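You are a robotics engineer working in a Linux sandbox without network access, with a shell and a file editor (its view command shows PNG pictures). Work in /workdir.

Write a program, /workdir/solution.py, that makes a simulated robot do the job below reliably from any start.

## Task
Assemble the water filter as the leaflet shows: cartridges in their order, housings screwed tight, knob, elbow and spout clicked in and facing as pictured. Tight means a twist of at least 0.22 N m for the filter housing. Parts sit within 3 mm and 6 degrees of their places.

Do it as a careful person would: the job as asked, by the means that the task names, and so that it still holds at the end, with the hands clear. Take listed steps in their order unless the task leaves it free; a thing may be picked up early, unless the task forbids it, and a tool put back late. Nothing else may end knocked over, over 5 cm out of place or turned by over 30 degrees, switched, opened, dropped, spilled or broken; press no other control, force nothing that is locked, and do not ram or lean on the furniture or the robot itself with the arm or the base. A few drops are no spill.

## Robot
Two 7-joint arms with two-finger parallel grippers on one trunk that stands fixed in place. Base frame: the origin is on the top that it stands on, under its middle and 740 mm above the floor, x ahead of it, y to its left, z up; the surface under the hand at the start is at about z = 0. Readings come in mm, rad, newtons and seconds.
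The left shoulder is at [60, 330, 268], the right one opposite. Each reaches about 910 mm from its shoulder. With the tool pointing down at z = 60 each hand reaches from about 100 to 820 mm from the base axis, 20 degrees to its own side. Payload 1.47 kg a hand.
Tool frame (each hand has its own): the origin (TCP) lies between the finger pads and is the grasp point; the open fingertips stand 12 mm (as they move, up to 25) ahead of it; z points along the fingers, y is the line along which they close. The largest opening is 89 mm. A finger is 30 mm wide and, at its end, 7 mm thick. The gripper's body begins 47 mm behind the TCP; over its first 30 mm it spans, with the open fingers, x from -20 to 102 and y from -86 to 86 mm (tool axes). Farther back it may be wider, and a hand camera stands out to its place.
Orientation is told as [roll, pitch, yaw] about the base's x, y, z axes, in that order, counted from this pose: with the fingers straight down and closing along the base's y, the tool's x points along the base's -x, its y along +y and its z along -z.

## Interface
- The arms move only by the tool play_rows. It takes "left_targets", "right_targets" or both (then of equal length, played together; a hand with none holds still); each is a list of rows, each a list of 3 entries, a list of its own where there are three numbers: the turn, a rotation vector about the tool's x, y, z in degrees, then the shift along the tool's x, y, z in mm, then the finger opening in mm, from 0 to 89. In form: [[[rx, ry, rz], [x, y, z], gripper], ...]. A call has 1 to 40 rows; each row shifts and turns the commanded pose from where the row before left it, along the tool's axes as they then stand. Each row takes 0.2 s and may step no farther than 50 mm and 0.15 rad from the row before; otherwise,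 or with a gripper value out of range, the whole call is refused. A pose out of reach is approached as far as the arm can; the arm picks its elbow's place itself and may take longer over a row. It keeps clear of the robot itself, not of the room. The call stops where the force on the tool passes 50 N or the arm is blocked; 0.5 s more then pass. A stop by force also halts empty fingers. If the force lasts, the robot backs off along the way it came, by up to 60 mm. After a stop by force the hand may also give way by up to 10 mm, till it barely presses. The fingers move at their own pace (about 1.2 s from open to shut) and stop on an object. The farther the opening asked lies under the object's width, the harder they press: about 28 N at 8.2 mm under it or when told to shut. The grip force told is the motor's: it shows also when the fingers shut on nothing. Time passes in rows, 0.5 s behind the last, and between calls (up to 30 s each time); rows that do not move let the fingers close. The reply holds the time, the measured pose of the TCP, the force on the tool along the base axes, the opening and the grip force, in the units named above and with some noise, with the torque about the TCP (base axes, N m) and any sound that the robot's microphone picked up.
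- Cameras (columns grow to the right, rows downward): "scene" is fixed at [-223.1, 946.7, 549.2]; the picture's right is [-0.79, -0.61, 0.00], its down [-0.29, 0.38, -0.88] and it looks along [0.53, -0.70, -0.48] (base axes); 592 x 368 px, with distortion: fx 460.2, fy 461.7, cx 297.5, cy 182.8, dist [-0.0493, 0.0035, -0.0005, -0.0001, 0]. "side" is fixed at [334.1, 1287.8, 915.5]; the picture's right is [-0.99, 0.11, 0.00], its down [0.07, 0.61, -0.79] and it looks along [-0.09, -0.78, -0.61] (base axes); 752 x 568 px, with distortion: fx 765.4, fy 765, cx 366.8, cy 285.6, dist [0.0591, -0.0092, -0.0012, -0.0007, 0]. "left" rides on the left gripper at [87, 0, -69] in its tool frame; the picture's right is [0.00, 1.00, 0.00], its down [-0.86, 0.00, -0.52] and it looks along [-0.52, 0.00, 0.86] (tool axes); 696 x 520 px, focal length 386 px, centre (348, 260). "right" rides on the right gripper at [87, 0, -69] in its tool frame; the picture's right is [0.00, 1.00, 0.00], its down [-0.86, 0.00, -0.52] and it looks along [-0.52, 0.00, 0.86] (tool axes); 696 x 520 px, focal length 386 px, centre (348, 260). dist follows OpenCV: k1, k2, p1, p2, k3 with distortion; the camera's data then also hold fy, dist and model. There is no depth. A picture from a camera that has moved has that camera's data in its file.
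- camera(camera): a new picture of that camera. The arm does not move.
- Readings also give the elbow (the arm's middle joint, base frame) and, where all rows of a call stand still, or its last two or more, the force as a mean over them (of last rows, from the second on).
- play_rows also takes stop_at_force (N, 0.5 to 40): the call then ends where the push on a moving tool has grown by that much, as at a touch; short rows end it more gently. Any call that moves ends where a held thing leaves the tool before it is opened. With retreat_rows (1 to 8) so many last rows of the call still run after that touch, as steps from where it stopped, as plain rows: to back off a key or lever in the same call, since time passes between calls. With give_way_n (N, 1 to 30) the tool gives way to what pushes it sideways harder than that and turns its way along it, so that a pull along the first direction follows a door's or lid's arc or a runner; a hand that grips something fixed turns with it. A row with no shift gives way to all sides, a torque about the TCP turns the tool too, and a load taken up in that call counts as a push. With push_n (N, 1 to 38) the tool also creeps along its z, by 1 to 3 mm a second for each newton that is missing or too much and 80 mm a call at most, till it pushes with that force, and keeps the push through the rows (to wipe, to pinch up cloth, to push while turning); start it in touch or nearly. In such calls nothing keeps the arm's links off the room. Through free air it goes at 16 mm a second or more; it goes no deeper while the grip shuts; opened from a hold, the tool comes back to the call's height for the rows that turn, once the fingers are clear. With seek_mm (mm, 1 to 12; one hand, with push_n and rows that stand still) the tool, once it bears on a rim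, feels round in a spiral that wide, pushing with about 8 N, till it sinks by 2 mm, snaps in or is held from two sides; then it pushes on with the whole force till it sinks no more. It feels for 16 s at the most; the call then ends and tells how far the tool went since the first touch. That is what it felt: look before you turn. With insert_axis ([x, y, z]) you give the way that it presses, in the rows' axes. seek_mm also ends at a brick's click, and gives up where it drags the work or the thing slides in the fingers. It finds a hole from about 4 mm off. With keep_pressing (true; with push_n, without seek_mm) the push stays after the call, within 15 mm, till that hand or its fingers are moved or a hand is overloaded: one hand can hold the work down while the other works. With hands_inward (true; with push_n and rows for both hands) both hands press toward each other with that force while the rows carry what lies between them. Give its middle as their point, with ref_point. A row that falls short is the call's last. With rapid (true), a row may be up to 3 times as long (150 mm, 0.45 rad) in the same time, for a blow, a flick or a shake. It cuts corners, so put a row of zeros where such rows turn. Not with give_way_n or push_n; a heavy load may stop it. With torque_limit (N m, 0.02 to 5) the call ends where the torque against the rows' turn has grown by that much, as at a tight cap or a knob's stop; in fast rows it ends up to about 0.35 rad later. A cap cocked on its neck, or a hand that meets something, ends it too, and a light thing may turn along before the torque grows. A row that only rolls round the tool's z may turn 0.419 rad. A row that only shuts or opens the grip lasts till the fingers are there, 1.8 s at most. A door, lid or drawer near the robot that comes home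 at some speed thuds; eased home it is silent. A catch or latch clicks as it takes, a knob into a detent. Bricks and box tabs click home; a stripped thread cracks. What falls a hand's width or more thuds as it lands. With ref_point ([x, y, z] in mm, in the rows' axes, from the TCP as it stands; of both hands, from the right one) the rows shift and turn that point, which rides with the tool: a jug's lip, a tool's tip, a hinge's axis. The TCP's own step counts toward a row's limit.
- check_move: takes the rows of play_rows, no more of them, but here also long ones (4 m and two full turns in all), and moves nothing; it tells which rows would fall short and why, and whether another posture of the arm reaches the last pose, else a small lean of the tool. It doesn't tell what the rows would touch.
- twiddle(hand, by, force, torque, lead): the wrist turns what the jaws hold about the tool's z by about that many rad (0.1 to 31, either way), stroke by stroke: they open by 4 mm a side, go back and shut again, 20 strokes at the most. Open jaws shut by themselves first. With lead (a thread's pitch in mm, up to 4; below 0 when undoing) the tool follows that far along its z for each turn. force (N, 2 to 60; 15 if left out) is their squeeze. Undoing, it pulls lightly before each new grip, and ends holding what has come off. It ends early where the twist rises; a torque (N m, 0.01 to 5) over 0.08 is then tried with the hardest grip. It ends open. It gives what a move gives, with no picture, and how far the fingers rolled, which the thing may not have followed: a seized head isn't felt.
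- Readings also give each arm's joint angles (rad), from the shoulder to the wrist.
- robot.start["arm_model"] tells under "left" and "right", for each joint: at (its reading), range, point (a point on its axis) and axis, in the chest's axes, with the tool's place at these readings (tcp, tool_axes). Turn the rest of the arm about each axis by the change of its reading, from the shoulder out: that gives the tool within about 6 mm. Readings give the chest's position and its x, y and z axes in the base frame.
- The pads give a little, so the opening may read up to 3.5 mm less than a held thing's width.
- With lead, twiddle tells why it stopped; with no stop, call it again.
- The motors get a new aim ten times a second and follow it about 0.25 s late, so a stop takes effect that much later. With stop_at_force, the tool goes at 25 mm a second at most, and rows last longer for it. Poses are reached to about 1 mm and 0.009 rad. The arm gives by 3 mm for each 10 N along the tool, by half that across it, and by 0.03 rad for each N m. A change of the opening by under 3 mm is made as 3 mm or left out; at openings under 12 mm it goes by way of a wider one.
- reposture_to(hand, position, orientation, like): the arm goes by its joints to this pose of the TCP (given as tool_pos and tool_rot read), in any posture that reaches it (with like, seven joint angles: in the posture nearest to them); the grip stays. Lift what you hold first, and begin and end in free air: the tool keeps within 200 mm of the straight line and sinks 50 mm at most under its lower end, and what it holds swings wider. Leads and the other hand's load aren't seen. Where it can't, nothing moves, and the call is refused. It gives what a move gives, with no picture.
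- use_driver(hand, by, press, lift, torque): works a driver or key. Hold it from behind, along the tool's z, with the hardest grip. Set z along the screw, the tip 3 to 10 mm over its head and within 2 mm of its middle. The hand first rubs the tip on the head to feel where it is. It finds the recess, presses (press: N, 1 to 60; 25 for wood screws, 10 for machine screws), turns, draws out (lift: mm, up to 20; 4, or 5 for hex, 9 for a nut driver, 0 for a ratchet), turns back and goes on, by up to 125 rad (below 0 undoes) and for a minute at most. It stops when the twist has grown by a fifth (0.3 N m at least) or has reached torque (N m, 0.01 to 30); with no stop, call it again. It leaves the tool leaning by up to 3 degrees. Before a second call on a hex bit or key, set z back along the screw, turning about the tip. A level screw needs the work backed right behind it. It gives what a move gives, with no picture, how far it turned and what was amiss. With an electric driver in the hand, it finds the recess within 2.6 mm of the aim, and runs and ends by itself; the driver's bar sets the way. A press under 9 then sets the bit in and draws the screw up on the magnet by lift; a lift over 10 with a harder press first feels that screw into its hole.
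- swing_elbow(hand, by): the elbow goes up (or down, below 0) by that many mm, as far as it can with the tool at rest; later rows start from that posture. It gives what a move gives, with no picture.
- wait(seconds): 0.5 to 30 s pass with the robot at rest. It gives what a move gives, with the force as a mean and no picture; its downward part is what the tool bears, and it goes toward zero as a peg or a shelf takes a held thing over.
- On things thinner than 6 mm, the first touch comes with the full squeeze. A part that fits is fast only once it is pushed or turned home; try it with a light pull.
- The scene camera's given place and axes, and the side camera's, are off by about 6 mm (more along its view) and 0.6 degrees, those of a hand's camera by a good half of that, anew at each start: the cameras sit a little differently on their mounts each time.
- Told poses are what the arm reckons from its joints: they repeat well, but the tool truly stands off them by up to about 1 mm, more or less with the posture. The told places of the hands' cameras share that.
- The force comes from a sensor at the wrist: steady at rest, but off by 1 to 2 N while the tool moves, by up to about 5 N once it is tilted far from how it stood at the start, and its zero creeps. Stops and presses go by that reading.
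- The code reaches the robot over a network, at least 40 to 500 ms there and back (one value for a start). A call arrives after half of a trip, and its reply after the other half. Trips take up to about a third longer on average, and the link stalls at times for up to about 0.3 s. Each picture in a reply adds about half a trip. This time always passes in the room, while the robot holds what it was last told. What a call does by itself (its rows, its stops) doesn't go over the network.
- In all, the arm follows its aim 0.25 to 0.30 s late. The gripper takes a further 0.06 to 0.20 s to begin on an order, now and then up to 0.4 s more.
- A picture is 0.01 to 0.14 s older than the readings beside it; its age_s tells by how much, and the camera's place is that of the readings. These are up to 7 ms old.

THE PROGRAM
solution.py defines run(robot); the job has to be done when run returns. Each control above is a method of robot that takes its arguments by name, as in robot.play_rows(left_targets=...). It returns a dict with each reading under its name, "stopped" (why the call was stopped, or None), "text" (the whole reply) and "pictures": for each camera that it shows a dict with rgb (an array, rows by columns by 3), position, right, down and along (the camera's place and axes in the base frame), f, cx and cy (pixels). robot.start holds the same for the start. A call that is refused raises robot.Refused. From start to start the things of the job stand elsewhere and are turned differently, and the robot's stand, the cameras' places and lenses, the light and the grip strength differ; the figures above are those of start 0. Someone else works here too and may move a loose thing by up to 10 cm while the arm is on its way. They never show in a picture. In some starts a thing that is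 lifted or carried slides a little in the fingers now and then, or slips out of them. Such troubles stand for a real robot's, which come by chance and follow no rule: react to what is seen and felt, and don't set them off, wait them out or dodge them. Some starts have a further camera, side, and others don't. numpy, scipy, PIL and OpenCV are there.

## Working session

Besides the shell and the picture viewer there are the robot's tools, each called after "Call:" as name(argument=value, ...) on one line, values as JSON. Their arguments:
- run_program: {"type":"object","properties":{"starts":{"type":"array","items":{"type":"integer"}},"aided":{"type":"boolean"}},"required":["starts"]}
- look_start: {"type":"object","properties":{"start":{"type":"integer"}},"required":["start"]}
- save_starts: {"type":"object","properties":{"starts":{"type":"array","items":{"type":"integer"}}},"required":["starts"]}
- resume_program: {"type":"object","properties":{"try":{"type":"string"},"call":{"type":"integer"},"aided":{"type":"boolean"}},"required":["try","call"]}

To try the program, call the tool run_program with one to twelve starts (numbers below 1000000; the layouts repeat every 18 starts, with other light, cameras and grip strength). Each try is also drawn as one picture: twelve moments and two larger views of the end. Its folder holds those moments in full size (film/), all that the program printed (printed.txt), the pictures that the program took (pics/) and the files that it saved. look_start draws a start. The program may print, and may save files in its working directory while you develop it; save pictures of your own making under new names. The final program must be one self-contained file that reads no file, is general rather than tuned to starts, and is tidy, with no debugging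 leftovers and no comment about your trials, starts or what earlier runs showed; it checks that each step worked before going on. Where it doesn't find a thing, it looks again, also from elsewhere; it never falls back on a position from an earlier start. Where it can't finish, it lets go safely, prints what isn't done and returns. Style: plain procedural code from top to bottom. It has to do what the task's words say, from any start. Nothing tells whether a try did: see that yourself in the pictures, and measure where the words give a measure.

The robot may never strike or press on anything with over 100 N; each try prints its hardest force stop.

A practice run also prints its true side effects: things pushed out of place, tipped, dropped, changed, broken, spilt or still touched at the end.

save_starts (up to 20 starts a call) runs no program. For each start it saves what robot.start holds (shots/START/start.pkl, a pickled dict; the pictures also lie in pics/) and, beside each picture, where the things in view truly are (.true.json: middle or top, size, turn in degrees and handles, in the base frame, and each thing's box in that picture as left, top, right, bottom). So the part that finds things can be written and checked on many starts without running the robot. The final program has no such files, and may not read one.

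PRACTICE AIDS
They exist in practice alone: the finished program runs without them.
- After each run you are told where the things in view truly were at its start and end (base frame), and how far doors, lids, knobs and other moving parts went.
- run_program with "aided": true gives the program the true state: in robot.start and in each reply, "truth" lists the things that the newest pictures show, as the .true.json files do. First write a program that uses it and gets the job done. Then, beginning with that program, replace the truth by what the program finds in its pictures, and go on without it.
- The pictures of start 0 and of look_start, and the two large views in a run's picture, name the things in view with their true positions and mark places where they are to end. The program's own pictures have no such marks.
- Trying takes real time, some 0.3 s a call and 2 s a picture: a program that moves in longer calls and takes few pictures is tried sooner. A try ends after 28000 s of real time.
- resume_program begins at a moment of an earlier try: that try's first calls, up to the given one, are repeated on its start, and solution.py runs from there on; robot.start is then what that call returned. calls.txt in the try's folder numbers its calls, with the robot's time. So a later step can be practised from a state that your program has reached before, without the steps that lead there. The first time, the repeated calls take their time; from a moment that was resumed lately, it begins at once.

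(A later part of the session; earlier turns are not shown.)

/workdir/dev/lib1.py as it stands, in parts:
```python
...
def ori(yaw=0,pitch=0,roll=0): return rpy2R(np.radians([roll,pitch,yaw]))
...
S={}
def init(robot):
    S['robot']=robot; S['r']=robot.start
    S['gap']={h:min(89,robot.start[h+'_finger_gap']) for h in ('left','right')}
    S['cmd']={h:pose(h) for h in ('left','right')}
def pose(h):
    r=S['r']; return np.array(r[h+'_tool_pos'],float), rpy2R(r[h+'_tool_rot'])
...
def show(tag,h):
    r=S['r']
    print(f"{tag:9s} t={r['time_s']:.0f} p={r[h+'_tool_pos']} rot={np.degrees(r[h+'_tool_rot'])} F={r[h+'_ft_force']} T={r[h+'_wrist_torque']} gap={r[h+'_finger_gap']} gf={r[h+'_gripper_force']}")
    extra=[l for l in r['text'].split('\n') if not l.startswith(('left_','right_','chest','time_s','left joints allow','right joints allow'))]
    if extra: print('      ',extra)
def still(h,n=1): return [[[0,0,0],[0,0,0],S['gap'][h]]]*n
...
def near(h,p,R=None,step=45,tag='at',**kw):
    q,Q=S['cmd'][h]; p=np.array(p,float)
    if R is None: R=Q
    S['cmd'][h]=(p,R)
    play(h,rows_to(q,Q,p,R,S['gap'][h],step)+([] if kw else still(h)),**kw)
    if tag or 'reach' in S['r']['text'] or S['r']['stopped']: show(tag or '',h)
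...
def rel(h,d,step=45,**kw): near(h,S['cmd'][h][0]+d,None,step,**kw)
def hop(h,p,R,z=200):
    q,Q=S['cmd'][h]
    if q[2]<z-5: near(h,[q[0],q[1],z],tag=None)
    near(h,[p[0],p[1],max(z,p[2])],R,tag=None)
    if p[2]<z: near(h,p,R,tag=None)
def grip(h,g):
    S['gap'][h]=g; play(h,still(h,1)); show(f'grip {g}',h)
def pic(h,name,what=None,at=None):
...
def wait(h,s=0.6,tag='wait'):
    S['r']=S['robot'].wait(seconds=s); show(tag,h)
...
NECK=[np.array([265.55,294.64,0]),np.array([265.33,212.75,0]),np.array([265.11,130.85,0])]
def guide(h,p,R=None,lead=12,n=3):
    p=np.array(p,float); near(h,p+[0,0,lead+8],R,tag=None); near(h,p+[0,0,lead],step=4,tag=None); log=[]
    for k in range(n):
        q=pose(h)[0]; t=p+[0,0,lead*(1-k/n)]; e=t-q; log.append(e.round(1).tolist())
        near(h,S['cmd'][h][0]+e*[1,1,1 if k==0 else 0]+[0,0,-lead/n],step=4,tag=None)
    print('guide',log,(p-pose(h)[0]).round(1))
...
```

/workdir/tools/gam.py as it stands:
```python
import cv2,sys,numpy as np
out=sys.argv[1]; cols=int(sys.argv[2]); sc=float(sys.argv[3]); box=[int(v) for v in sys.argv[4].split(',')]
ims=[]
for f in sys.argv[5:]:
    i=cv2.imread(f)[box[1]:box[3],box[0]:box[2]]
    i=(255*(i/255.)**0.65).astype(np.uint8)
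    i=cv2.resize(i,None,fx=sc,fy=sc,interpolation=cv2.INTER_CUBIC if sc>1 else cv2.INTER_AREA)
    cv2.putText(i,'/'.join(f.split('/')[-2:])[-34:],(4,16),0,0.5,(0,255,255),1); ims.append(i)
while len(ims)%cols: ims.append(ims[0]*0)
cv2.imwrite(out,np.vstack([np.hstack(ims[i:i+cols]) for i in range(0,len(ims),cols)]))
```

Call:
run_program(starts=[0,18,1,2], aided=true)

```text
start 0: the program ran to its end; ended at 192 s after 141 calls; force stops 0; side effects: none; picture: runs/008_start0/film.png
truly, at the start (base frame, mm): filter base middle [245.0, 195.0, 29.0], turned -90.0 degrees; sealing ring middle [87.0, 475.0, 13.0], turned 89.0 degrees; sediment cartridge middle [324.0, 412.0, 43.0], turned 39.0 degrees; cartridge cap middle [412.0, 353.0, 6.0], turned 79.0 degrees; sealing ring middle [170.0, 474.0, 13.0], turned 89.0 degrees; carbon cartridge middle [420.0, 601.0, 43.0], turned -13.0 degrees; cartridge cap middle [135.0, 229.0, 6.0], turned -2.0 degrees; sealing ring middle [253.0, 473.0, 13.0], turned 89.0 degrees; mineral cartridge middle [16.0, 472.0, 43.0], turned 65.0 degrees; cartridge cap middle [387.0, 287.0, 6.0], turned -178.0 degrees; drip cup middle [366.0, 12.0, 10.0], turned 165.0 degrees; filter housing middle [416.0, 147.0, 26.0], turned 124.0 degrees; filter housing middle [488.0, -121.0, 26.0], turned -112.0 degrees; filter housing middle [71.0, -108.0, 26.0], turned -42.0 degrees; filter spout middle [327.0, -146.0, 88.0], turned -94.0 degrees; inlet elbow middle [353.0, 134.0, 8.0], turned 112.0 degrees
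truly, at the end (base frame, mm): filter base middle [245.0, 195.0, 29.0], turned -90.0 degrees; sealing ring middle [87.0, 477.0, 13.0], turned 89.0 degrees; sediment cartridge middle [266.0, 295.0, 75.0], turned 40.0 degrees; cartridge cap middle [412.0, 353.0, 6.0], turned 79.0 degrees; sealing ring middle [265.0, 215.0, 34.0], turned 91.0 degrees; carbon cartridge middle [420.0, 601.0, 43.0], turned -13.0 degrees; cartridge cap middle [135.0, 229.0, 6.0], turned -2.0 degrees; sealing ring middle [264.0, 296.0, 34.0], turned 95.0 degrees; mineral cartridge middle [16.0, 472.0, 43.0], turned 65.0 degrees; cartridge cap middle [266.0, 295.0, 117.0], turned -178.0 degrees; drip cup middle [366.0, 12.0, 10.0], turned 165.0 degrees; filter housing middle [416.0, 147.0, 26.0], turned 124.0 degrees; filter housing middle [488.0, -121.0, 26.0], turned -112.0 degrees; filter housing middle [71.0, -108.0, 26.0], turned -42.0 degrees; filter spout middle [327.0, -146.0, 88.0], turned -94.0 degrees; inlet elbow middle [353.0, 134.0, 8.0], turned 112.0 degrees
grip 28   t=160 p=[387.2, 286.8, 26.2] rot=[  0.   -0.1 -92.9] F=[-0.1, -0.1, 0.6] T=[0.02, -0.01, 0.0] gap=38.8 gf=28.3
      TRUTH d1 cartridge cap [387.0, 287.0, 6.0] size [39.0, 39.0, 11.0] yaw -178.0 tilt 0 [0.0, 11.0]
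guide [[0.2, -0.2, -0.5], [0.4, -0.4, 0.3], [-0.3, 0.2, 0.3]] [-0.1 -0.2  0.5]
      TRUTH d2 cartridge cap [266.0, 295.0, 125.0] size [39.0, 39.0, 11.0] yaw -178.0 tilt 0 [119.0, 130.0]
at        t=177 p=[265.7, 294.4, 137.5] rot=[  0.1   0.  -92.9] F=[-0.4, 0.2, 0.5] T=[-0.02, -0.03, 0.0] gap=38.8 gf=27.8
       ["stopped in row 11 (left hand): the force on the tool changed by as much as was asked; the commanded pose now lies on the row's line, as far along as the tool got"]
      TRUTH d3 cartridge cap [266.0, 295.0, 117.0] size [39.0, 39.0, 11.0] yaw -178.0 tilt 0 [111.0, 122.0]
at        t=179 p=[266.0, 294.3, 137.4] rot=[  0.1   0.  -92.9] F=[-0.2, 0.1, 0.5] T=[-0.02, -0.04, 0.0] gap=38.8 gf=28.5
       ["stopped in row 6 (left hand): the force on the tool changed by as much as was asked; the commanded pose now lies on the row's line, as far along as the tool got"]
      TRUTH d4 cartridge cap [266.0, 295.0, 117.0] size [39.0, 39.0, 11.0] yaw -178.0 tilt 0 [111.0, 122.0]
grip 55   t=181 p=[266.0, 294.3, 137.4] rot=[  0.1   0.  -92.9] F=[-0.2, 0.2, 0.5] T=[-0.03, -0.04, 0.0] gap=54.8 gf=0.1
at        t=182 p=[265.3, 295.5, 167.4] rot=[  0.2   0.  -92.9] F=[-0.3, -0.1, 0.2] T=[0.0, -0.06, 0.0] gap=54.8 gf=0.0
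      TRUTH d5 cartridge cap [266.0, 295.0, 117.0] size [39.0, 39.0, 11.0] yaw -178.0 tilt 0 [111.0, 122.0]
grip 14   t=184 p=[265.3, 295.4, 167.2] rot=[  0.1   0.  -92.9] F=[-0.3, 0.0, 0.1] T=[0.0, -0.05, 0.0] gap=14.0 gf=0.2
at        t=188 p=[265.9, 294.6, 147.2] rot=[  0.1   0.  -92.9] F=[-0.3, 0.0, 0.7] T=[0.01, -0.03, 0.0] gap=14.0 gf=0.0
       ["stopped in row 12 (left hand): the force on the tool changed by as much as was asked; the commanded pose now lies on the row's line, as far along as the tool got"]
at        t=190 p=[266.6, 294.8, 147.4] rot=[  0.1   0.  -92.9] F=[-0.4, -0.3, 1.2] T=[0.05, -0.02, 0.0] gap=14.0 gf=0.6
       ["stopped in row 10 (left hand): the force on the tool changed by as much as was asked; the commanded pose now lies on the row's line, as far along as the tool got"]
at        t=192 p=[264.8, 295.0, 186.4] rot=[  0.2   0.  -92.9] F=[-0.1, 0.0, 0.2] T=[0.0, -0.03, -0.01] gap=14.0 gf=0.0
      TRUTH d6 cartridge cap [266.0, 295.0, 117.0] size [39.0, 39.0, 11.0] yaw -178.0 tilt 0 [111.0, 122.0]

start 18: the program ran to its end; ended at 226 s after 141 calls; force stops 0; side effects: none; picture: runs/008_start18/film.png
truly, at the start (base frame, mm): filter base middle [245.0, 195.0, 29.0], turned -90.0 degrees; sealing ring middle [87.0, 475.0, 13.0], turned 89.0 degrees; sediment cartridge middle [324.0, 412.0, 43.0], turned 39.0 degrees; cartridge cap middle [412.0, 352.0, 6.0], turned 79.0 degrees; sealing ring middle [170.0, 474.0, 13.0], turned 89.0 degrees; carbon cartridge middle [420.0, 600.0, 43.0], turned -13.0 degrees; cartridge cap middle [135.0, 229.0, 6.0], turned -2.0 degrees; sealing ring middle [253.0, 473.0, 13.0], turned 89.0 degrees; mineral cartridge middle [16.0, 472.0, 43.0], turned 65.0 degrees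; cartridge cap middle [387.0, 287.0, 6.0], turned -178.0 degrees; drip cup middle [366.0, 12.0, 10.0], turned 165.0 degrees; filter housing middle [416.0, 146.0, 26.0], turned 124.0 degrees; filter housing middle [488.0, -121.0, 26.0], turned -112.0 degrees; filter housing middle [71.0, -108.0, 26.0], turned -42.0 degrees; filter spout middle [327.0, -146.0, 88.0], turned -94.0 degrees; inlet elbow middle [354.0, 134.0, 8.0], turned 112.0 degrees
truly, at the end (base frame, mm): filter base middle [245.0, 195.0, 29.0], turned -90.0 degrees; sealing ring middle [87.0, 482.0, 13.0], turned 88.0 degrees; sediment cartridge middle [266.0, 295.0, 75.0], turned 40.0 degrees; cartridge cap middle [412.0, 352.0, 6.0], turned 79.0 degrees; sealing ring middle [264.0, 213.0, 34.0], turned 93.0 degrees; carbon cartridge middle [420.0, 600.0, 43.0], turned -13.0 degrees; cartridge cap middle [135.0, 229.0, 6.0], turned -2.0 degrees; sealing ring middle [264.0, 296.0, 34.0], turned 92.0 degrees; mineral cartridge middle [16.0, 472.0, 43.0], turned 65.0 degrees; cartridge cap middle [266.0, 296.0, 117.0], turned -177.0 degrees; drip cup middle [366.0, 12.0, 10.0], turned 165.0 degrees; filter housing middle [416.0, 146.0, 26.0], turned 124.0 degrees; filter housing middle [488.0, -121.0, 26.0], turned -112.0 degrees; filter housing middle [71.0, -108.0, 26.0], turned -42.0 degrees; filter spout middle [327.0, -146.0, 88.0], turned -94.0 degrees; inlet elbow middle [354.0, 134.0, 8.0], turned 112.0 degrees
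28   t=188 p=[387.2, 286.9, 26.3] rot=[  0.3   0.3 -93.1] F=[-0.1, -0.2, 0.2] T=[0.02, 0.0, 0.01] gap=38.8 gf=27.9
      TRUTH d1 cartridge cap [387.0, 287.0, 6.0] size [39.0, 39.0, 11.0] yaw -178.0 tilt 0 [0.0, 11.0]
guide [[0.4, -0.4, -0.1], [-0.2, 0.6, -0.2], [-0.1, -0.6, -0.1]] [-0.1  0.7 -0.3]
      TRUTH d2 cartridge cap [266.0, 294.0, 126.0] size [39.0, 39.0, 11.0] yaw -178.0 tilt 0 [120.0, 131.0]
at        t=208 p=[265.7, 294.6, 137.0] rot=[  0.3   0.3 -93.1] F=[0.2, 0.0, 0.6] T=[-0.01, 0.06, 0.02] gap=38.8 gf=28.1
       ["stopped in row 11 (left hand): the force on the tool changed by as much as was asked; the commanded pose now lies on the row's line, as far along as the tool got"]
      TRUTH d3 cartridge cap [266.0, 295.0, 117.0] size [39.0, 39.0, 11.0] yaw -178.0 tilt 0 [111.0, 122.0]
at        t=211 p=[265.7, 294.4, 137.0] rot=[  0.3   0.3 -93.1] F=[0.1, 0.6, 0.2] T=[-0.05, 0.0, 0.01] gap=38.8 gf=28.0
       ["stopped in row 6 (left hand): the force on the tool changed by as much as was asked; the commanded pose now lies on the row's line, as far along as the tool got"]
      TRUTH d4 cartridge cap [266.0, 294.0, 117.0] size [39.0, 39.0, 11.0] yaw -178.0 tilt 0 [111.0, 122.0]
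grip 55   t=213 p=[265.7, 294.4, 137.0] rot=[  0.3   0.3 -93.1] F=[-0.1, 0.2, -0.2] T=[-0.03, -0.02, 0.01] gap=54.8 gf=0.0
at        t=214 p=[265.8, 294.1, 166.9] rot=[  0.3   0.3 -93.1] F=[0.0, -0.1, -0.1] T=[0.0, 0.0, 0.01] gap=54.8 gf=0.1
      TRUTH d5 cartridge cap [266.0, 295.0, 117.0] size [39.0, 39.0, 11.0] yaw -178.0 tilt 0 [111.0, 122.0]
grip 14   t=217 p=[265.7, 294.1, 166.7] rot=[  0.3   0.3 -93.1] F=[-0.1, 0.0, -0.2] T=[-0.01, -0.01, 0.01] gap=14.4 gf=0.1
at        t=220 p=[265.8, 294.5, 147.6] rot=[  0.2   0.3 -93.1] F=[-0.1, 0.3, 0.5] T=[-0.06, 0.02, 0.03] gap=14.4 gf=0.6
       ["stopped in row 12 (left hand): the force on the tool changed by as much as was asked; the commanded pose now lies on the row's line, as far along as the tool got"]
at        t=223 p=[266.1, 294.3, 147.4] rot=[  0.    0.3 -93.2] F=[-0.1, 0.4, -0.3] T=[-0.09, -0.02, 0.01] gap=9.2 gf=0.0
       ["stopped in row 11 (left hand): the force on the tool changed by as much as was asked; the commanded pose now lies on the row's line, as far along as the tool got"]
at        t=225 p=[265.4, 294.8, 187.1] rot=[  0.1   0.3 -93.2] F=[0.1, 0.2, -0.1] T=[-0.05, 0.0, 0.01] gap=13.6 gf=0.0
      TRUTH d6 cartridge cap [266.0, 296.0, 117.0] size [39.0, 39.0, 11.0] yaw -177.0 tilt 0 [111.0, 122.0]

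start 1: the program ran to its end; ended at 184 s after 6 calls; force stops 0; side effects: none; picture: runs/008_start1/film.png
truly, at the start (base frame, mm): filter base middle [302.0, 160.0, 29.0], turned -91.0 degrees; sealing ring middle [232.0, 532.0, 13.0], turned 87.0 degrees; sediment cartridge middle [414.0, 609.0, 43.0], turned -152.0 degrees; cartridge cap middle [275.0, 447.0, 6.0], turned 5.0 degrees; sealing ring middle [314.0, 527.0, 13.0], turned 87.0 degrees; carbon cartridge middle [109.0, 579.0, 43.0], turned 180.0 degrees; cartridge cap middle [418.0, 293.0, 6.0], turned 28.0 degrees; sealing ring middle [397.0, 523.0, 13.0], turned 87.0 degrees; mineral cartridge middle [509.0, 577.0, 43.0], turned 22.0 degrees; cartridge cap middle [440.0, 198.0, 6.0], turned 170.0 degrees; drip cup middle [451.0, 0.0, 10.0], turned -112.0 degrees; filter housing middle [147.0, 150.0, 26.0], turned -138.0 degrees; filter housing middle [182.0, -125.0, 26.0], turned 166.0 degrees; filter housing middle [460.0, 112.0, 26.0], turned -2.0 degrees; filter spout middle [379.0, -109.0, 88.0], turned -81.0 degrees; inlet elbow middle [149.0, 8.0, 8.0], turned 21.0 degrees
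truly, at the end (base frame, mm): filter base middle [302.0, 160.0, 29.0], turned -91.0 degrees; sealing ring middle [232.0, 532.0, 13.0], turned 87.0 degrees; sediment cartridge middle [414.0, 609.0, 43.0], turned -152.0 degrees; cartridge cap middle [275.0, 447.0, 6.0], turned 5.0 degrees; sealing ring middle [314.0, 527.0, 13.0], turned 87.0 degrees; carbon cartridge middle [109.0, 579.0, 43.0], turned 180.0 degrees; cartridge cap middle [418.0, 293.0, 6.0], turned 28.0 degrees; sealing ring middle [397.0, 523.0, 13.0], turned 87.0 degrees; mineral cartridge middle [509.0, 577.0, 43.0], turned 22.0 degrees; cartridge cap middle [440.0, 198.0, 6.0], turned 170.0 degrees; drip cup middle [451.0, 0.0, 10.0], turned -112.0 degrees; filter housing middle [147.0, 150.0, 26.0], turned -138.0 degrees; filter housing middle [182.0, -125.0, 26.0], turned 166.0 degrees; filter housing middle [460.0, 112.0, 26.0], turned -2.0 degrees; filter spout middle [379.0, -109.0, 88.0], turned -81.0 degrees; inlet elbow middle [149.0, 8.0, 8.0], turned 21.0 degrees
[('filter base', [302.0, 160.0, 29.0]), ('sealing ring', [232.0, 532.0, 13.0]), ('sealing ring', [314.0, 527.0, 13.0]), ('sealing ring', [397.0, 523.0, 13.0])]

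start 2: the program ran to its end; ended at 183 s after 6 calls; force stops 0; side effects: none; picture: runs/008_start2/film.png
truly, at the start (base frame, mm): filter base middle [298.0, 52.0, 29.0], turned -92.0 degrees; sealing ring middle [360.0, 333.0, 13.0], turned 99.0 degrees; sediment cartridge middle [213.0, 412.0, 43.0], turned 33.0 degrees; cartridge cap middle [427.0, 102.0, 6.0], turned 121.0 degrees; sealing ring middle [442.0, 346.0, 13.0], turned 99.0 degrees; carbon cartridge middle [493.0, 119.0, 43.0], turned -7.0 degrees; cartridge cap middle [134.0, 240.0, 6.0], turned 120.0 degrees; sealing ring middle [524.0, 359.0, 13.0], turned 99.0 degrees; mineral cartridge middle [499.0, 426.0, 43.0], turned 30.0 degrees; cartridge cap middle [450.0, -26.0, 6.0], turned 116.0 degrees; drip cup middle [415.0, -118.0, 10.0], turned 170.0 degrees; filter housing middle [119.0, -67.0, 26.0], turned 140.0 degrees; filter housing middle [150.0, -220.0, 26.0], turned 78.0 degrees; filter housing middle [480.0, -217.0, 26.0], turned -165.0 degrees; filter spout middle [373.0, -277.0, 88.0], turned -90.0 degrees; inlet elbow middle [389.0, -336.0, 8.0], turned 152.0 degrees
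truly, at the end (base frame, mm): filter base middle [298.0, 52.0, 29.0], turned -92.0 degrees; sealing ring middle [360.0, 333.0, 13.0], turned 99.0 degrees; sediment cartridge middle [213.0, 412.0, 43.0], turned 33.0 degrees; cartridge cap middle [427.0, 102.0, 6.0], turned 121.0 degrees; sealing ring middle [442.0, 346.0, 13.0], turned 99.0 degrees; carbon cartridge middle [493.0, 119.0, 43.0], turned -7.0 degrees; cartridge cap middle [134.0, 240.0, 6.0], turned 120.0 degrees; sealing ring middle [524.0, 359.0, 13.0], turned 99.0 degrees; mineral cartridge middle [499.0, 426.0, 43.0], turned 30.0 degrees; cartridge cap middle [450.0, -26.0, 6.0], turned 116.0 degrees; drip cup middle [415.0, -118.0, 10.0], turned 170.0 degrees; filter housing middle [119.0, -67.0, 26.0], turned 140.0 degrees; filter housing middle [150.0, -220.0, 26.0], turned 78.0 degrees; filter housing middle [480.0, -217.0, 26.0], turned -165.0 degrees; filter spout middle [373.0, -277.0, 88.0], turned -90.0 degrees; inlet elbow middle [389.0, -336.0, 8.0], turned 152.0 degrees
[('filter base', [298.0, 52.0, 29.0]), ('sealing ring', [360.0, 333.0, 13.0]), ('sealing ring', [442.0, 346.0, 13.0]), ('sealing ring', [524.0, 359.0, 13.0])]
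```

```bash
cd /workdir; ls -la --time-style=full-iso runs/*/printed.txt runs/*/solution.py | tail -10
```

```text
-rw-r--r-- 1 agent agent 11828 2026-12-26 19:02:22.821768501 +0000 runs/007_start0/printed.txt
-rw-r--r-- 1 agent agent  8082 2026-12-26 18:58:35.718947408 +0000 runs/007_start0/solution.py
-rw-r--r-- 1 agent agent 10338 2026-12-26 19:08:45.731506478 +0000 runs/008_start0/printed.txt
-rw-r--r-- 1 agent agent  9361 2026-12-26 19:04:20.940531831 +0000 runs/008_start0/solution.py
-rw-r--r-- 1 agent agent   160 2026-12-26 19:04:24.888679525 +0000 runs/008_start1/printed.txt
-rw-r--r-- 1 agent agent  9361 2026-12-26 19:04:24.035106256 +0000 runs/008_start1/solution.py
-rw-r--r-- 1 agent agent 10334 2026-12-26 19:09:17.060644221 +0000 runs/008_start18/printed.txt
-rw-r--r-- 1 agent agent  9361 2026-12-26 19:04:23.639036450 +0000 runs/008_start18/solution.py
-rw-r--r-- 1 agent agent   159 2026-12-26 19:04:25.264679539 +0000 runs/008_start2/printed.txt
-rw-r--r-- 1 agent agent  9361 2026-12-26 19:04:24.392379565 +0000 runs/008_start2/solution.py
```

```bash
cd /workdir; for s in 0 18; do grep -v "stopped in row" runs/008_start$s/printed.txt | sed -n '6,58p' | cut -c1-150 | sed 's/T=\[[^]]*\]//; s/size \[[^]]*\]//'; done; d=runs/008_start0; python tools/gam.py view/a.png 6 1.1 200,170,490,440 $d/r0[b-g].png $d/r1[b-g].png runs/008_start18/r0[b-g].png runs/008_start18/r1[b-g].png
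```

```text
want [-0.36, -0.71, -0.09, 2.72, -0.07, 1.13, -0.45] from [-0.819, -0.387, 0.208, 2.039, 0.079, 1.482, 2.508]
repose    t=6 p=[300.3, 449.5, 199.7] rot=[ -0.3  -0.1 177.1] F=[-0.2, 0.2, 0.1]  gap=88.8 gf=0.1
       [-0.346, -0.71, -0.101, 2.724, -0.079, 1.124, -0.44]
real 4.288966417312622
grip 22   t=8 p=[300.4, 449.6, 199.8] rot=[ -0.3   0.  177.2] F=[-0.1, 0.2, 0.0]  gap=21.6 gf=0.1
guide [[0.3, 0.1, 0.1], [0.2, -0.2, -0.1], [-0.0, 0.5, -0.2]] [-0.3  0.4  0. ]
at        t=20 p=[255.2, 493.9, 36.2] rot=[  0.1  -0.1 177.1] F=[-0.1, 0.0, 0.5]  gap=21.6 gf=0.0
grip 0    t=21 p=[255.2, 494.0, 36.3] rot=[  0.1  -0.1 177.1] F=[0.0, 0.2, -0.2]  gap=9.6 gf=27.2
      TRUTH r0a sealing ring [254.0, 473.0, 73.0]  yaw 92.0 tilt 1 [71.0, 76.0]
guide [[0.6, -0.5, -0.3], [-0.2, 0.3, 0.4], [0.7, -0.3, 0.8]] [-0.1  0.   0.3]
      TRUTH r0b sealing ring [266.0, 295.0, 55.0]  yaw 92.0 tilt 1 [52.0, 57.0]
at        t=37 p=[267.7, 316.0, 75.6] rot=[ -0.2   0.2 177.1] F=[-0.1, 0.3, 0.1]  gap=9.6 gf=28.1
      TRUTH r0c sealing ring [267.0, 295.0, 53.0]  yaw 92.0 tilt 1 [50.0, 55.0]
grip 14   t=39 p=[267.7, 315.9, 75.8] rot=[ -0.2   0.2 177.1] F=[-0.3, 0.1, 0.5]  gap=13.6 gf=0.2
      TRUTH r0d sealing ring [264.0, 296.0, 34.0]  yaw 95.0 tilt 0 [32.0, 37.0]
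at        t=41 p=[266.8, 315.9, 105.4] rot=[ -0.2   0.2 177.2] F=[-0.2, 0.0, -0.2]  gap=13.6 gf=0.1
      TRUTH r0e sealing ring [264.0, 296.0, 34.0]  yaw 95.0 tilt 0 [32.0, 37.0]
grip 44   t=43 p=[266.8, 315.8, 105.3] rot=[ -0.2   0.2 177.1] F=[-0.3, 0.0, -0.3]  gap=43.6 gf=0.1
guide [[0.7, 0.4, 0.6], [-0.1, -0.3, -0.4], [-0.2, 0.1, -0.6]] [-0.1  0.  -0.5]
at        t=52 p=[265.1, 294.5, 60.4] rot=[  0.1  -0.2 176.6] F=[-0.2, 0.1, 0.6]  gap=43.6 gf=0.0
      TRUTH r0f sealing ring [264.0, 296.0, 34.0]  yaw 95.0 tilt 0 [32.0, 37.0]
at        t=54 p=[264.6, 295.3, 110.5] rot=[  0.1  -0.2 176.7] F=[-0.7, -0.4, -0.2]  gap=43.6 gf=0.0
      TRUTH r0g sealing ring [264.0, 296.0, 34.0]  yaw 95.0 tilt 0 [32.0, 37.0]
grip 22   t=58 p=[279.2, 420.3, 140.0] rot=[  0.1  -0.2 176.7] F=[-0.2, -0.2, -0.4]  gap=21.6 gf=0.0
guide [[0.7, 0.6, 0.2], [0.2, 0.3, 0.1], [-0.3, 0.1, -0.3]] [ 0.6 -0.6 -0.3]
at        t=69 p=[171.6, 495.8, 36.5] rot=[  0.    0.1 177.1] F=[-0.2, -0.1, 0.2]  gap=21.6 gf=0.1
grip 0    t=71 p=[171.6, 495.8, 36.6] rot=[  0.    0.1 177.1] F=[-0.3, 0.0, 0.3]  gap=9.6 gf=27.9
      TRUTH r1a sealing ring [170.0, 474.0, 74.0]  yaw 90.0 tilt 1 [71.0, 76.0]
guide [[0.4, 0.0, 0.2], [0.0, 0.7, 0.5], [-0.3, -0.7, 0.1]] [-0.1  0.2 -0.1]
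      TRUTH r1b sealing ring [265.0, 210.0, 56.0]  yaw 90.0 tilt 9 [50.0, 63.0]
at        t=88 p=[266.2, 226.7, 78.1] rot=[-10.    0.2 177. ] F=[0.0, 0.1, 0.4]  gap=9.6 gf=27.5
at        t=89 p=[266.5, 228.3, 78.3] rot=[-10.    0.2 177. ] F=[-0.1, 0.1, 0.2]  gap=9.6 gf=28.0
      TRUTH r1c sealing ring [266.0, 211.0, 52.0]  yaw 90.0 tilt 9 [45.0, 59.0]
grip 14   t=91 p=[266.6, 228.4, 78.8] rot=[-10.    0.2 177. ] F=[-0.1, 0.5, 1.2]  gap=13.6 gf=0.0
      TRUTH r1d sealing ring [265.0, 215.0, 34.0]  yaw 91.0 tilt 0 [32.0, 37.0]
at        t=93 p=[265.9, 228.9, 109.1] rot=[-10.    0.2 177. ] F=[0.0, 0.1, 0.0]  gap=14.0 gf=0.0
      TRUTH r1e sealing ring [265.0, 215.0, 34.0]  yaw 91.0 tilt 0 [32.0, 37.0]
grip 44   t=95 p=[265.9, 228.9, 109.0] rot=[-10.    0.2 177. ] F=[-0.1, 0.2, -0.1]  gap=44.0 gf=0.0
guide [[0.0, -0.6, 0.0], [-0.2, 0.1, -0.2], [-0.1, 0.2, -0.4]] [0.4 0.2 0. ]
at        t=105 p=[265.1, 212.5, 60.1] rot=[  0.   -0.1 177. ] F=[-0.7, 0.1, 0.7]  gap=44.0 gf=1.1
      TRUTH r1f sealing ring [265.0, 215.0, 34.0]  yaw 91.0 tilt 0 [32.0, 37.0]
at        t=107 p=[264.9, 213.0, 110.8] rot=[  0.1   0.  177. ] F=[-0.3, -0.1, 0.2]  gap=44.0 gf=0.3
      TRUTH r1g sealing ring [265.0, 215.0, 34.0]  yaw 91.0 tilt 0 [32.0, 37.0]
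grip 55   t=110 p=[279.4, 420.7, 140.6] rot=[  0.1   0.  177. ] F=[-0.3, 0.0, 0.1]  gap=54.8 gf=0.0
guide [[0.4, -0.4, 0.1], [-0.4, 0.5, -0.5], [0.6, -0.4, -0.1]] [-0.5  0.5 -0.5]
grip 20   t=124 p=[324.5, 411.5, 80.6] rot=[ -0.2   0.  -92.9] F=[-0.4, 0.1, 0.3]  gap=31.6 gf=28.0
      TRUTH c1 sediment cartridge [324.0, 412.0, 43.0]  yaw 39.0 tilt 0 [0.0, 85.0]
guide [[0.1, -0.4, -0.2], [0.1, 0.5, 0.3], [0.1, -0.2, 0.0]] [-0.1  0.  -0.1]
      TRUTH c2 sediment cartridge [265.0, 295.0, 104.0]  yaw 39.0 tilt 0 [62.0, 147.0]
at        t=142 p=[265.7, 294.5, 112.6] rot=[ -0.2   0.  -92.9] F=[-0.2, 0.0, 0.4]  gap=31.6 gf=28.2
      TRUTH c3 sediment cartridge [266.0, 295.0, 75.0]  yaw 39.0 tilt 0 [32.0, 117.0]
at        t=144 p=[265.9, 294.4, 112.5] rot=[ -0.2   0.  -92.9] F=[-0.9, -0.2, 0.9]  gap=31.6 gf=27.8
      TRUTH c4 sediment cartridge [266.0, 295.0, 75.0]  yaw 40.0 tilt 0 [32.0, 117.0]
want [-0.36, -0.71, -0.09, 2.72, -0.07, 1.13, -0.45] from [-1.183, -0.267, -0.058, 2.039, -0.014, 1.37, 1.906]
repose    t=6 p=[299.8, 449.8, 200.3] rot=[ -0.1   0.  177.2] F=[0.2, 0.2, -0.1]  gap=88.8 gf=0.0
       [-0.342, -0.712, -0.108, 2.724, -0.08, 1.127, -0.438]
real 3.848191022872925
grip 22   t=8 p=[299.7, 449.8, 200.1] rot=[ -0.1   0.  176.9] F=[0.0, 0.2, -0.3]  gap=21.6 gf=0.0
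guide [[0.3, 0.4, 0.3], [-0.1, -0.7, -0.6], [0.1, 0.5, -0.1]] [-0.1 -0.  -0.5]
at        t=22 p=[255.0, 493.7, 36.5] rot=[ -0.1   0.  176.9] F=[0.2, -0.1, 0.5]  gap=21.6 gf=0.1
grip 0    t=23 p=[255.0, 493.7, 36.6] rot=[ -0.1   0.  176.9] F=[0.3, 0.0, 0.3]  gap=9.6 gf=28.0
      TRUTH r0a sealing ring [254.0, 472.0, 73.0]  yaw 91.0 tilt 0 [71.0, 75.0]
guide [[0.2, -0.5, -0.3], [-0.2, 0.4, -0.2], [0.1, 0.3, 0.2]] [-0.3 -0.2  0.4]
      TRUTH r0b sealing ring [266.0, 295.0, 55.0]  yaw 91.0 tilt 1 [52.0, 57.0]
at        t=43 p=[267.3, 315.7, 75.4] rot=[  0.2   0.  176.9] F=[0.1, -0.1, -0.2]  gap=9.6 gf=27.9
      TRUTH r0c sealing ring [266.0, 295.0, 52.0]  yaw 91.0 tilt 1 [50.0, 55.0]
grip 14   t=45 p=[267.4, 315.7, 75.6] rot=[  0.2   0.  176.9] F=[0.3, 0.0, 0.3]  gap=13.6 gf=0.1
      TRUTH r0d sealing ring [264.0, 296.0, 34.0]  yaw 92.0 tilt 0 [32.0, 37.0]
at        t=47 p=[266.5, 315.9, 105.5] rot=[  0.2   0.  176.9] F=[0.4, 0.0, -0.2]  gap=13.6 gf=0.0
      TRUTH r0e sealing ring [264.0, 296.0, 34.0]  yaw 92.0 tilt 0 [32.0, 37.0]
grip 44   t=50 p=[266.5, 315.8, 105.3] rot=[  0.2   0.  176.9] F=[0.2, 0.0, -0.3]  gap=43.6 gf=0.0
guide [[0.2, 0.1, 0.2], [0.2, -0.1, -0.6], [-0.1, -0.1, 0.2]] [ 0.1 -0.2 -0.5]
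at        t=61 p=[265.4, 294.7, 60.4] rot=[ -0.2   0.1 177.3] F=[0.2, 0.0, 1.0]  gap=43.6 gf=0.0
      TRUTH r0f sealing ring [264.0, 296.0, 34.0]  yaw 92.0 tilt 0 [32.0, 37.0]
at        t=63 p=[265.4, 295.6, 110.2] rot=[ -0.2   0.1 177.3] F=[0.2, -0.4, -0.1]  gap=43.6 gf=0.1
      TRUTH r0g sealing ring [264.0, 296.0, 34.0]  yaw 92.0 tilt 0 [32.0, 37.0]
grip 22   t=67 p=[280.0, 421.0, 139.3] rot=[ -0.2   0.1 177.3] F=[0.7, -0.6, -0.2]  gap=21.6 gf=0.1
guide [[-0.2, -0.7, 0.5], [-0.2, 0.1, -0.1], [0.1, -0.4, -0.2]] [ 0.2  0.6 -0.1]
at        t=81 p=[171.6, 494.9, 36.1] rot=[  0.1  -0.2 176.8] F=[0.2, 0.0, 0.2]  gap=21.6 gf=0.1
grip 0    t=82 p=[171.7, 494.8, 36.2] rot=[  0.1  -0.2 176.8] F=[0.3, 0.1, 0.9]  gap=9.6 gf=28.2
      TRUTH r1a sealing ring [170.0, 474.0, 73.0]  yaw 90.0 tilt 1 [70.0, 76.0]
guide [[0.0, 0.2, -0.5], [0.1, 0.0, 0.1], [-0.2, -0.3, -0.1]] [-0.6 -0.1 -0.8]
      TRUTH r1b sealing ring [266.0, 211.0, 57.0]  yaw 90.0 tilt 9 [51.0, 64.0]
at        t=103 p=[266.8, 227.2, 78.3] rot=[ -9.8   0.2 177.1] F=[0.3, 0.3, -0.1]  gap=9.6 gf=28.0
at        t=105 p=[266.9, 228.9, 78.5] rot=[ -9.8   0.3 177.1] F=[0.3, 0.4, -0.2]  gap=9.6 gf=27.7
      TRUTH r1c sealing ring [266.0, 212.0, 53.0]  yaw 90.0 tilt 9 [46.0, 59.0]
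grip 14   t=107 p=[266.9, 229.1, 79.0] rot=[ -9.7   0.3 177.1] F=[0.2, 1.2, 1.8]  gap=13.6 gf=0.0
      TRUTH r1d sealing ring [264.0, 213.0, 34.0]  yaw 93.0 tilt 0 [32.0, 37.0]
at        t=109 p=[265.5, 228.7, 109.4] rot=[ -9.7   0.3 177.1] F=[0.0, 0.3, 0.0]  gap=14.0 gf=0.1
      TRUTH r1e sealing ring [264.0, 213.0, 34.0]  yaw 93.0 tilt 0 [32.0, 37.0]
grip 44   t=112 p=[265.5, 228.7, 109.3] rot=[ -9.8   0.3 177.1] F=[0.1, 0.4, 0.1]  gap=44.0 gf=0.1
guide [[0.7, -0.2, 0.2], [0.0, -0.4, -0.2], [0.0, 0.8, -0.7]] [ 0.  -0.6 -0.3]
at        t=123 p=[265.8, 212.9, 60.3] rot=[ -0.1  -0.1 177.1] F=[0.6, 0.5, 0.3]  gap=44.0 gf=0.1
      TRUTH r1f sealing ring [264.0, 213.0, 34.0]  yaw 93.0 tilt 0 [32.0, 37.0]
at        t=126 p=[265.3, 213.4, 110.4] rot=[ -0.1   0.  177.1] F=[0.0, -0.1, -0.3]  gap=44.0 gf=0.1
      TRUTH r1g sealing ring [264.0, 213.0, 34.0]  yaw 93.0 tilt 0 [32.0, 37.0]
grip 55   t=130 p=[279.7, 420.3, 140.5] rot=[ -0.2  -0.1 177.1] F=[0.2, 0.4, -0.1]  gap=54.8 gf=0.1
guide [[0.0, 0.0, -0.2], [0.0, -0.1, 0.0], [-0.2, -0.3, -0.1]] [ 0.2  0.3 -0.3]
grip 20   t=146 p=[323.5, 411.5, 80.2] rot=[ -0.1   0.  -93.1] F=[0.2, 0.3, 0.2]  gap=31.6 gf=27.8
      TRUTH c1 sediment cartridge [323.0, 412.0, 43.0]  yaw 40.0 tilt 0 [0.0, 85.0]
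guide [[0.2, -0.3, -0.5], [0.4, -0.4, 0.3], [0.1, 0.7, 0.0]] [-0.3 -0.3  0.1]
      TRUTH c2 sediment cartridge [266.0, 296.0, 104.0]  yaw 40.0 tilt 0 [62.0, 147.0]
at        t=167 p=[265.6, 294.7, 111.9] rot=[ -0.1   0.  -93.1] F=[-0.6, 0.0, 0.6]  gap=31.6 gf=27.6
      TRUTH c3 sediment cartridge [266.0, 295.0, 75.0]  yaw 40.0 tilt 0 [32.0, 117.0]
at        t=169 p=[265.7, 294.5, 111.9] rot=[ -0.1  -0.1 -93.1] F=[-0.9, 0.3, 0.4]  gap=31.6 gf=27.5
      TRUTH c4 sediment cartridge [266.0, 295.0, 75.0]  yaw 40.0 tilt 0 [32.0, 117.0]
```

View /workdir/view/a.png

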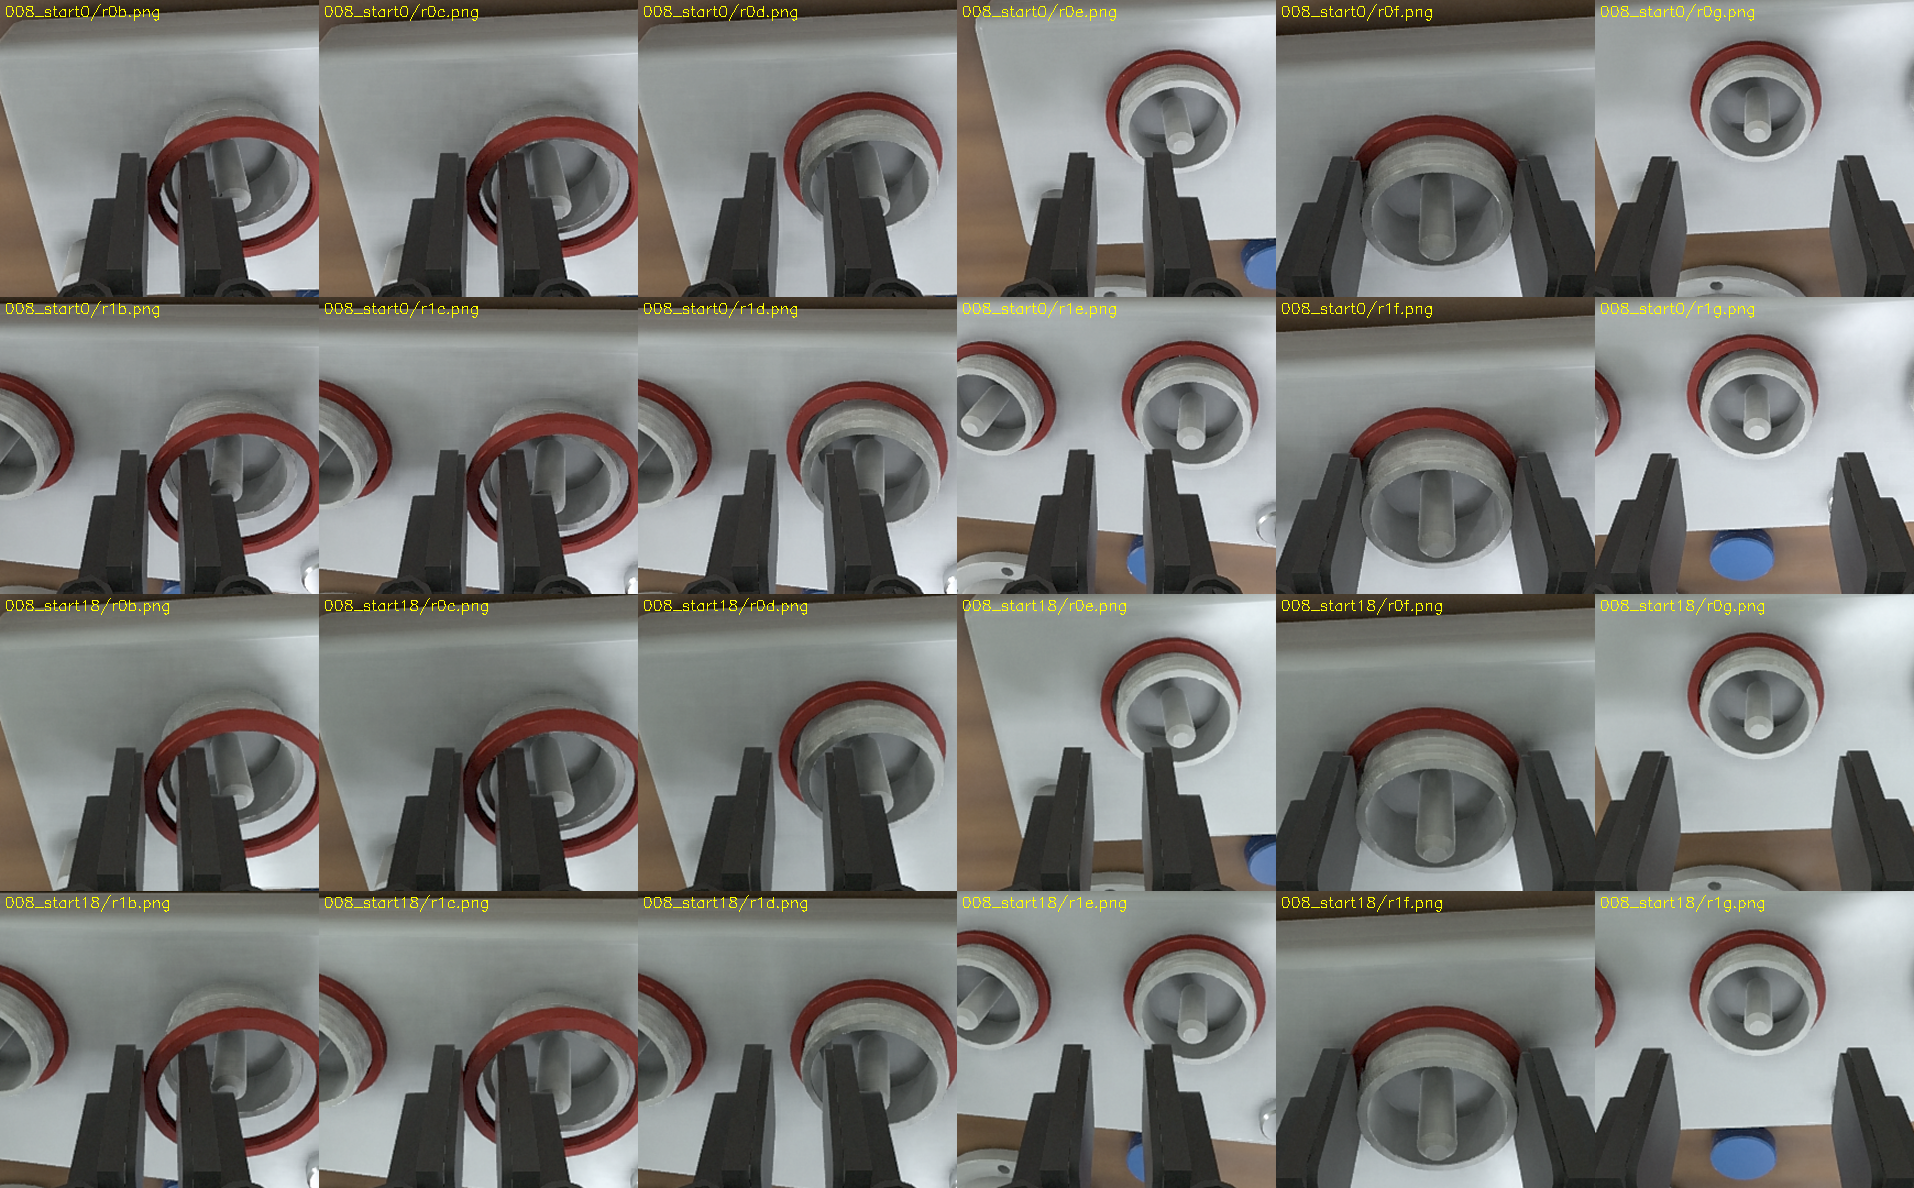

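```bash
cd /workdir; python - <<'E'
s=open('dev/lib1.py').read()
s=s.replace("S['robot']=robot; S['r']=robot.start\n    S['gap']={h:min(89,robot.start[h+'_finger_gap'])","S['robot']=robot; S['r']=robot.wait(seconds=.5)\n    S['gap']={h:min(89,S['r'][h+'_finger_gap'])")
s=s.replace("""    if extra: print('      ',extra)""","""    if extra: print('      ',[e.split('; the commanded')[0] for e in extra])""")
open('dev/lib1.py','w').write(s)
E
cat > dev/e8.py <<'E'
def run(robot):
    init(robot); h='left'
    grip(h,70)
    a=np.array([np.cos(np.radians(124)),np.sin(np.radians(124)),0]); c=np.array([416,147,25.5])
    R=ori(-56,-30); g=c+30*a-7*R[:,2]
    near(h,[330,250,220],tag=None)
    near(h,g-R[:,2]*70,R); near(h,g,step=10); pic(h,'h0','housing')
    grip(h,40); rel(h,[0,0,10],3); rel(h,[0,0,150]); pic(h,'h1','housing')
    Q=ori(-90,60); foot=np.array([416,200,0.]); p=foot+[0,0,80]-7*Q[:,2]
    near(h,p+[0,0,100],Q); pic(h,'h2','housing')
    near(h,p+[0,0,8],step=20); pic(h,'h3','housing'); rel(h,[0,0,-16],2,stop_at_force=3); pic(h,'h4','housing')
    grip(h,70); rel(h,-Q[:,2]*50+[0,0,40],20); r=pic(h,'h5','housing',foot)
    R=ori(-93)
    near(h,foot+[0,-40,190],tag=None); near(h,foot+[0,0,150],R); r=pic(h,'h6','housing',foot)
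    t=min([t for t in r['truth'] if 'housing' in t['name']],key=lambda t:np.linalg.norm(np.array(t['centre'])-foot)); foot[:2]=t['centre'][:2]
    guide(h,foot+[0,0,93]); grip(h,40); pic(h,'h7','housing')
    rel(h,[0,0,10],3,tag=None); hop(h,NECK[0]+[0,0,240],R,240); guide(h,NECK[0]+[0,0,222]); pic(h,'h8','housing')
    rel(h,[0,0,-100],4,stop_at_force=3); pic(h,'h9','housing')
    for k in range(2):
        S['r']=robot.twiddle(hand=h,by=20,force=20,torque=0.3,lead=3); S['cmd'][h]=pose(h); S['gap'][h]=S['r'][h+'_finger_gap']; show('twiddle',h); pic(h,f'hA{k}','housing')
E
cat dev/lib1.py dev/kin0.py dev/e8.py > solution.py; tail -3 runs/008_start0/calls.txt | cut -c1-200
```

```text
139 190.5 s play_rows
140 191.6 s play_rows
141 191.9 s camera
```

Call:
resume_program(try="008_start0", call=141, aided=true)

```text
start 0: the program ran to its end; ended at 337 s after 44 calls; force stops 0; side effects: none; picture: runs/009_start0/film.png
truly, at the start (base frame, mm): filter base middle [245.0, 195.0, 29.0], turned -90.0 degrees; sealing ring middle [87.0, 475.0, 13.0], turned 89.0 degrees; sediment cartridge middle [324.0, 412.0, 43.0], turned 39.0 degrees; cartridge cap middle [412.0, 353.0, 6.0], turned 79.0 degrees; sealing ring middle [170.0, 474.0, 13.0], turned 89.0 degrees; carbon cartridge middle [420.0, 601.0, 43.0], turned -13.0 degrees; cartridge cap middle [135.0, 229.0, 6.0], turned -2.0 degrees; sealing ring middle [253.0, 473.0, 13.0], turned 89.0 degrees; mineral cartridge middle [16.0, 472.0, 43.0], turned 65.0 degrees; cartridge cap middle [387.0, 287.0, 6.0], turned -178.0 degrees; drip cup middle [366.0, 12.0, 10.0], turned 165.0 degrees; filter housing middle [416.0, 147.0, 26.0], turned 124.0 degrees; filter housing middle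 [488.0, -121.0, 26.0], turned -112.0 degrees; filter housing middle [71.0, -108.0, 26.0], turned -42.0 degrees; filter spout middle [327.0, -146.0, 88.0], turned -94.0 degrees; inlet elbow middle [353.0, 134.0, 8.0], turned 112.0 degrees
truly, at the end (base frame, mm): filter base middle [245.0, 195.0, 29.0], turned -90.0 degrees; sealing ring middle [87.0, 477.0, 13.0], turned 89.0 degrees; sediment cartridge middle [266.0, 295.0, 75.0], turned 40.0 degrees; cartridge cap middle [412.0, 353.0, 6.0], turned 79.0 degrees; sealing ring middle [265.0, 215.0, 34.0], turned 91.0 degrees; carbon cartridge middle [420.0, 601.0, 43.0], turned -13.0 degrees; cartridge cap middle [135.0, 229.0, 6.0], turned -2.0 degrees; sealing ring middle [264.0, 296.0, 34.0], turned 95.0 degrees; mineral cartridge middle [16.0, 472.0, 43.0], turned 65.0 degrees; cartridge cap middle [266.0, 295.0, 117.0], turned -178.0 degrees; drip cup middle [366.0, 12.0, 10.0], turned 165.0 degrees; filter housing middle [265.0, 295.0, 86.0], turned -113.0 degrees; filter housing middle [488.0, -121.0, 26.0], turned -112.0 degrees; filter housing middle [71.0, -108.0, 26.0], turned -42.0 degrees; filter spout middle [327.0, -146.0, 88.0], turned -94.0 degrees; inlet elbow middle [348.0, 138.0, 8.0], turned 91.0 degrees
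UTH h3 filter housing [417.0, 201.0, 57.0] size [51.0, 51.0, 100.0] yaw -100.0 tilt 0 [6.0, 107.0]
at        t=215 p=[416.4, 193.6, 85.6] rot=[ -0.3  60.1 -90.2] F=[0.8, 1.4, 2.1] T=[-0.33, 0.12, 0.14] gap=50.0 gf=26.0
       ['stopped in row 5 (left hand): the force on the tool changed by as much as was asked']
      TRUTH h4 filter housing [417.0, 201.0, 50.0] size [51.0, 51.0, 100.0] yaw -100.0 tilt 0 [0.0, 100.0]
grip 70   t=217 p=[416.4, 193.6, 85.5] rot=[ -0.3  60.1 -90.1] F=[1.0, 1.5, 1.5] T=[-0.31, 0.07, 0.13] gap=70.0 gf=0.1
at        t=218 p=[416.2, 150.0, 150.8] rot=[ -0.3  60.  -90.1] F=[1.1, 1.5, 1.3] T=[-0.27, 0.08, 0.13] gap=70.0 gf=0.0
      TRUTH h5 filter housing [417.0, 201.0, 50.0] size [51.0, 51.0, 100.0] yaw -100.0 tilt 0 [0.0, 100.0]
at        t=222 p=[415.7, 200.1, 150.2] rot=[  0.1   0.  -93. ] F=[-0.1, 0.0, 0.2] T=[0.01, -0.02, -0.01] gap=70.0 gf=0.0
      TRUTH h6 filter housing [417.0, 201.0, 50.0] size [51.0, 51.0, 100.0] yaw -100.0 tilt 0 [0.0, 100.0]
guide [[-0.2, -0.1, -0.2], [-0.3, 0.0, -0.3], [0.6, 0.3, 0.3]] [-0.5 -0.3 -0.4]
grip 40   t=231 p=[417.3, 201.3, 93.4] rot=[  0.2  -0.1 -93. ] F=[-0.4, -0.2, 0.6] T=[0.07, 0.01, 0.0] gap=50.4 gf=26.2
      TRUTH h7 filter housing [417.0, 201.0, 50.0] size [51.0, 51.0, 100.0] yaw -101.0 tilt 0 [0.0, 100.0]
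guide [[0.6, -0.3, 0.7], [-0.1, -0.9, -0.1], [0.1, 0.8, -0.2]] [-0.1 -0.5 -0.5]
      TRUTH h8 filter housing [266.0, 295.0, 179.0] size [51.0, 51.0, 100.0] yaw -101.0 tilt 0 [129.0, 229.0]
at        t=249 p=[265.0, 295.4, 139.0] rot=[  0.1  -0.1 -93. ] F=[-0.7, -0.6, 1.1] T=[0.12, 0.04, 0.0] gap=50.4 gf=26.7
       ['stopped in row 22 (left hand): the force on the tool changed by as much as was asked']
      TRUTH h9 filter housing [265.0, 295.0, 96.0] size [51.0, 51.0, 100.0] yaw -101.0 tilt 0 [46.0, 146.0]
twiddle   t=323 p=[264.9, 295.5, 130.7] rot=[  0.1  -0.3 138.4] F=[-0.5, 0.1, 0.1] T=[-0.01, -0.07, -0.01] gap=75.2 gf=0.0
       ['fingers rolled: 18.588', 'strokes: 8', 'stopped: the twist at the wrist rose to the torque asked for']
      TRUTH hA0 filter housing [265.0, 295.0, 86.0] size [51.0, 51.0, 100.0] yaw -113.0 tilt 0 [36.0, 136.0]
twiddle   t=336 p=[265.1, 295.4, 130.7] rot=[  0.1  -0.4 138.9] F=[-0.5, 0.0, 0.0] T=[0.01, -0.07, 0.0] gap=74.4 gf=0.0
       ['fingers rolled: 0.0', 'strokes: 2', 'stopped: the twist at the wrist rose to the torque asked for']
      TRUTH hA1 filter housing [265.0, 295.0, 86.0] size [51.0, 51.0, 100.0] yaw -113.0 tilt 0 [36.0, 136.0]
```

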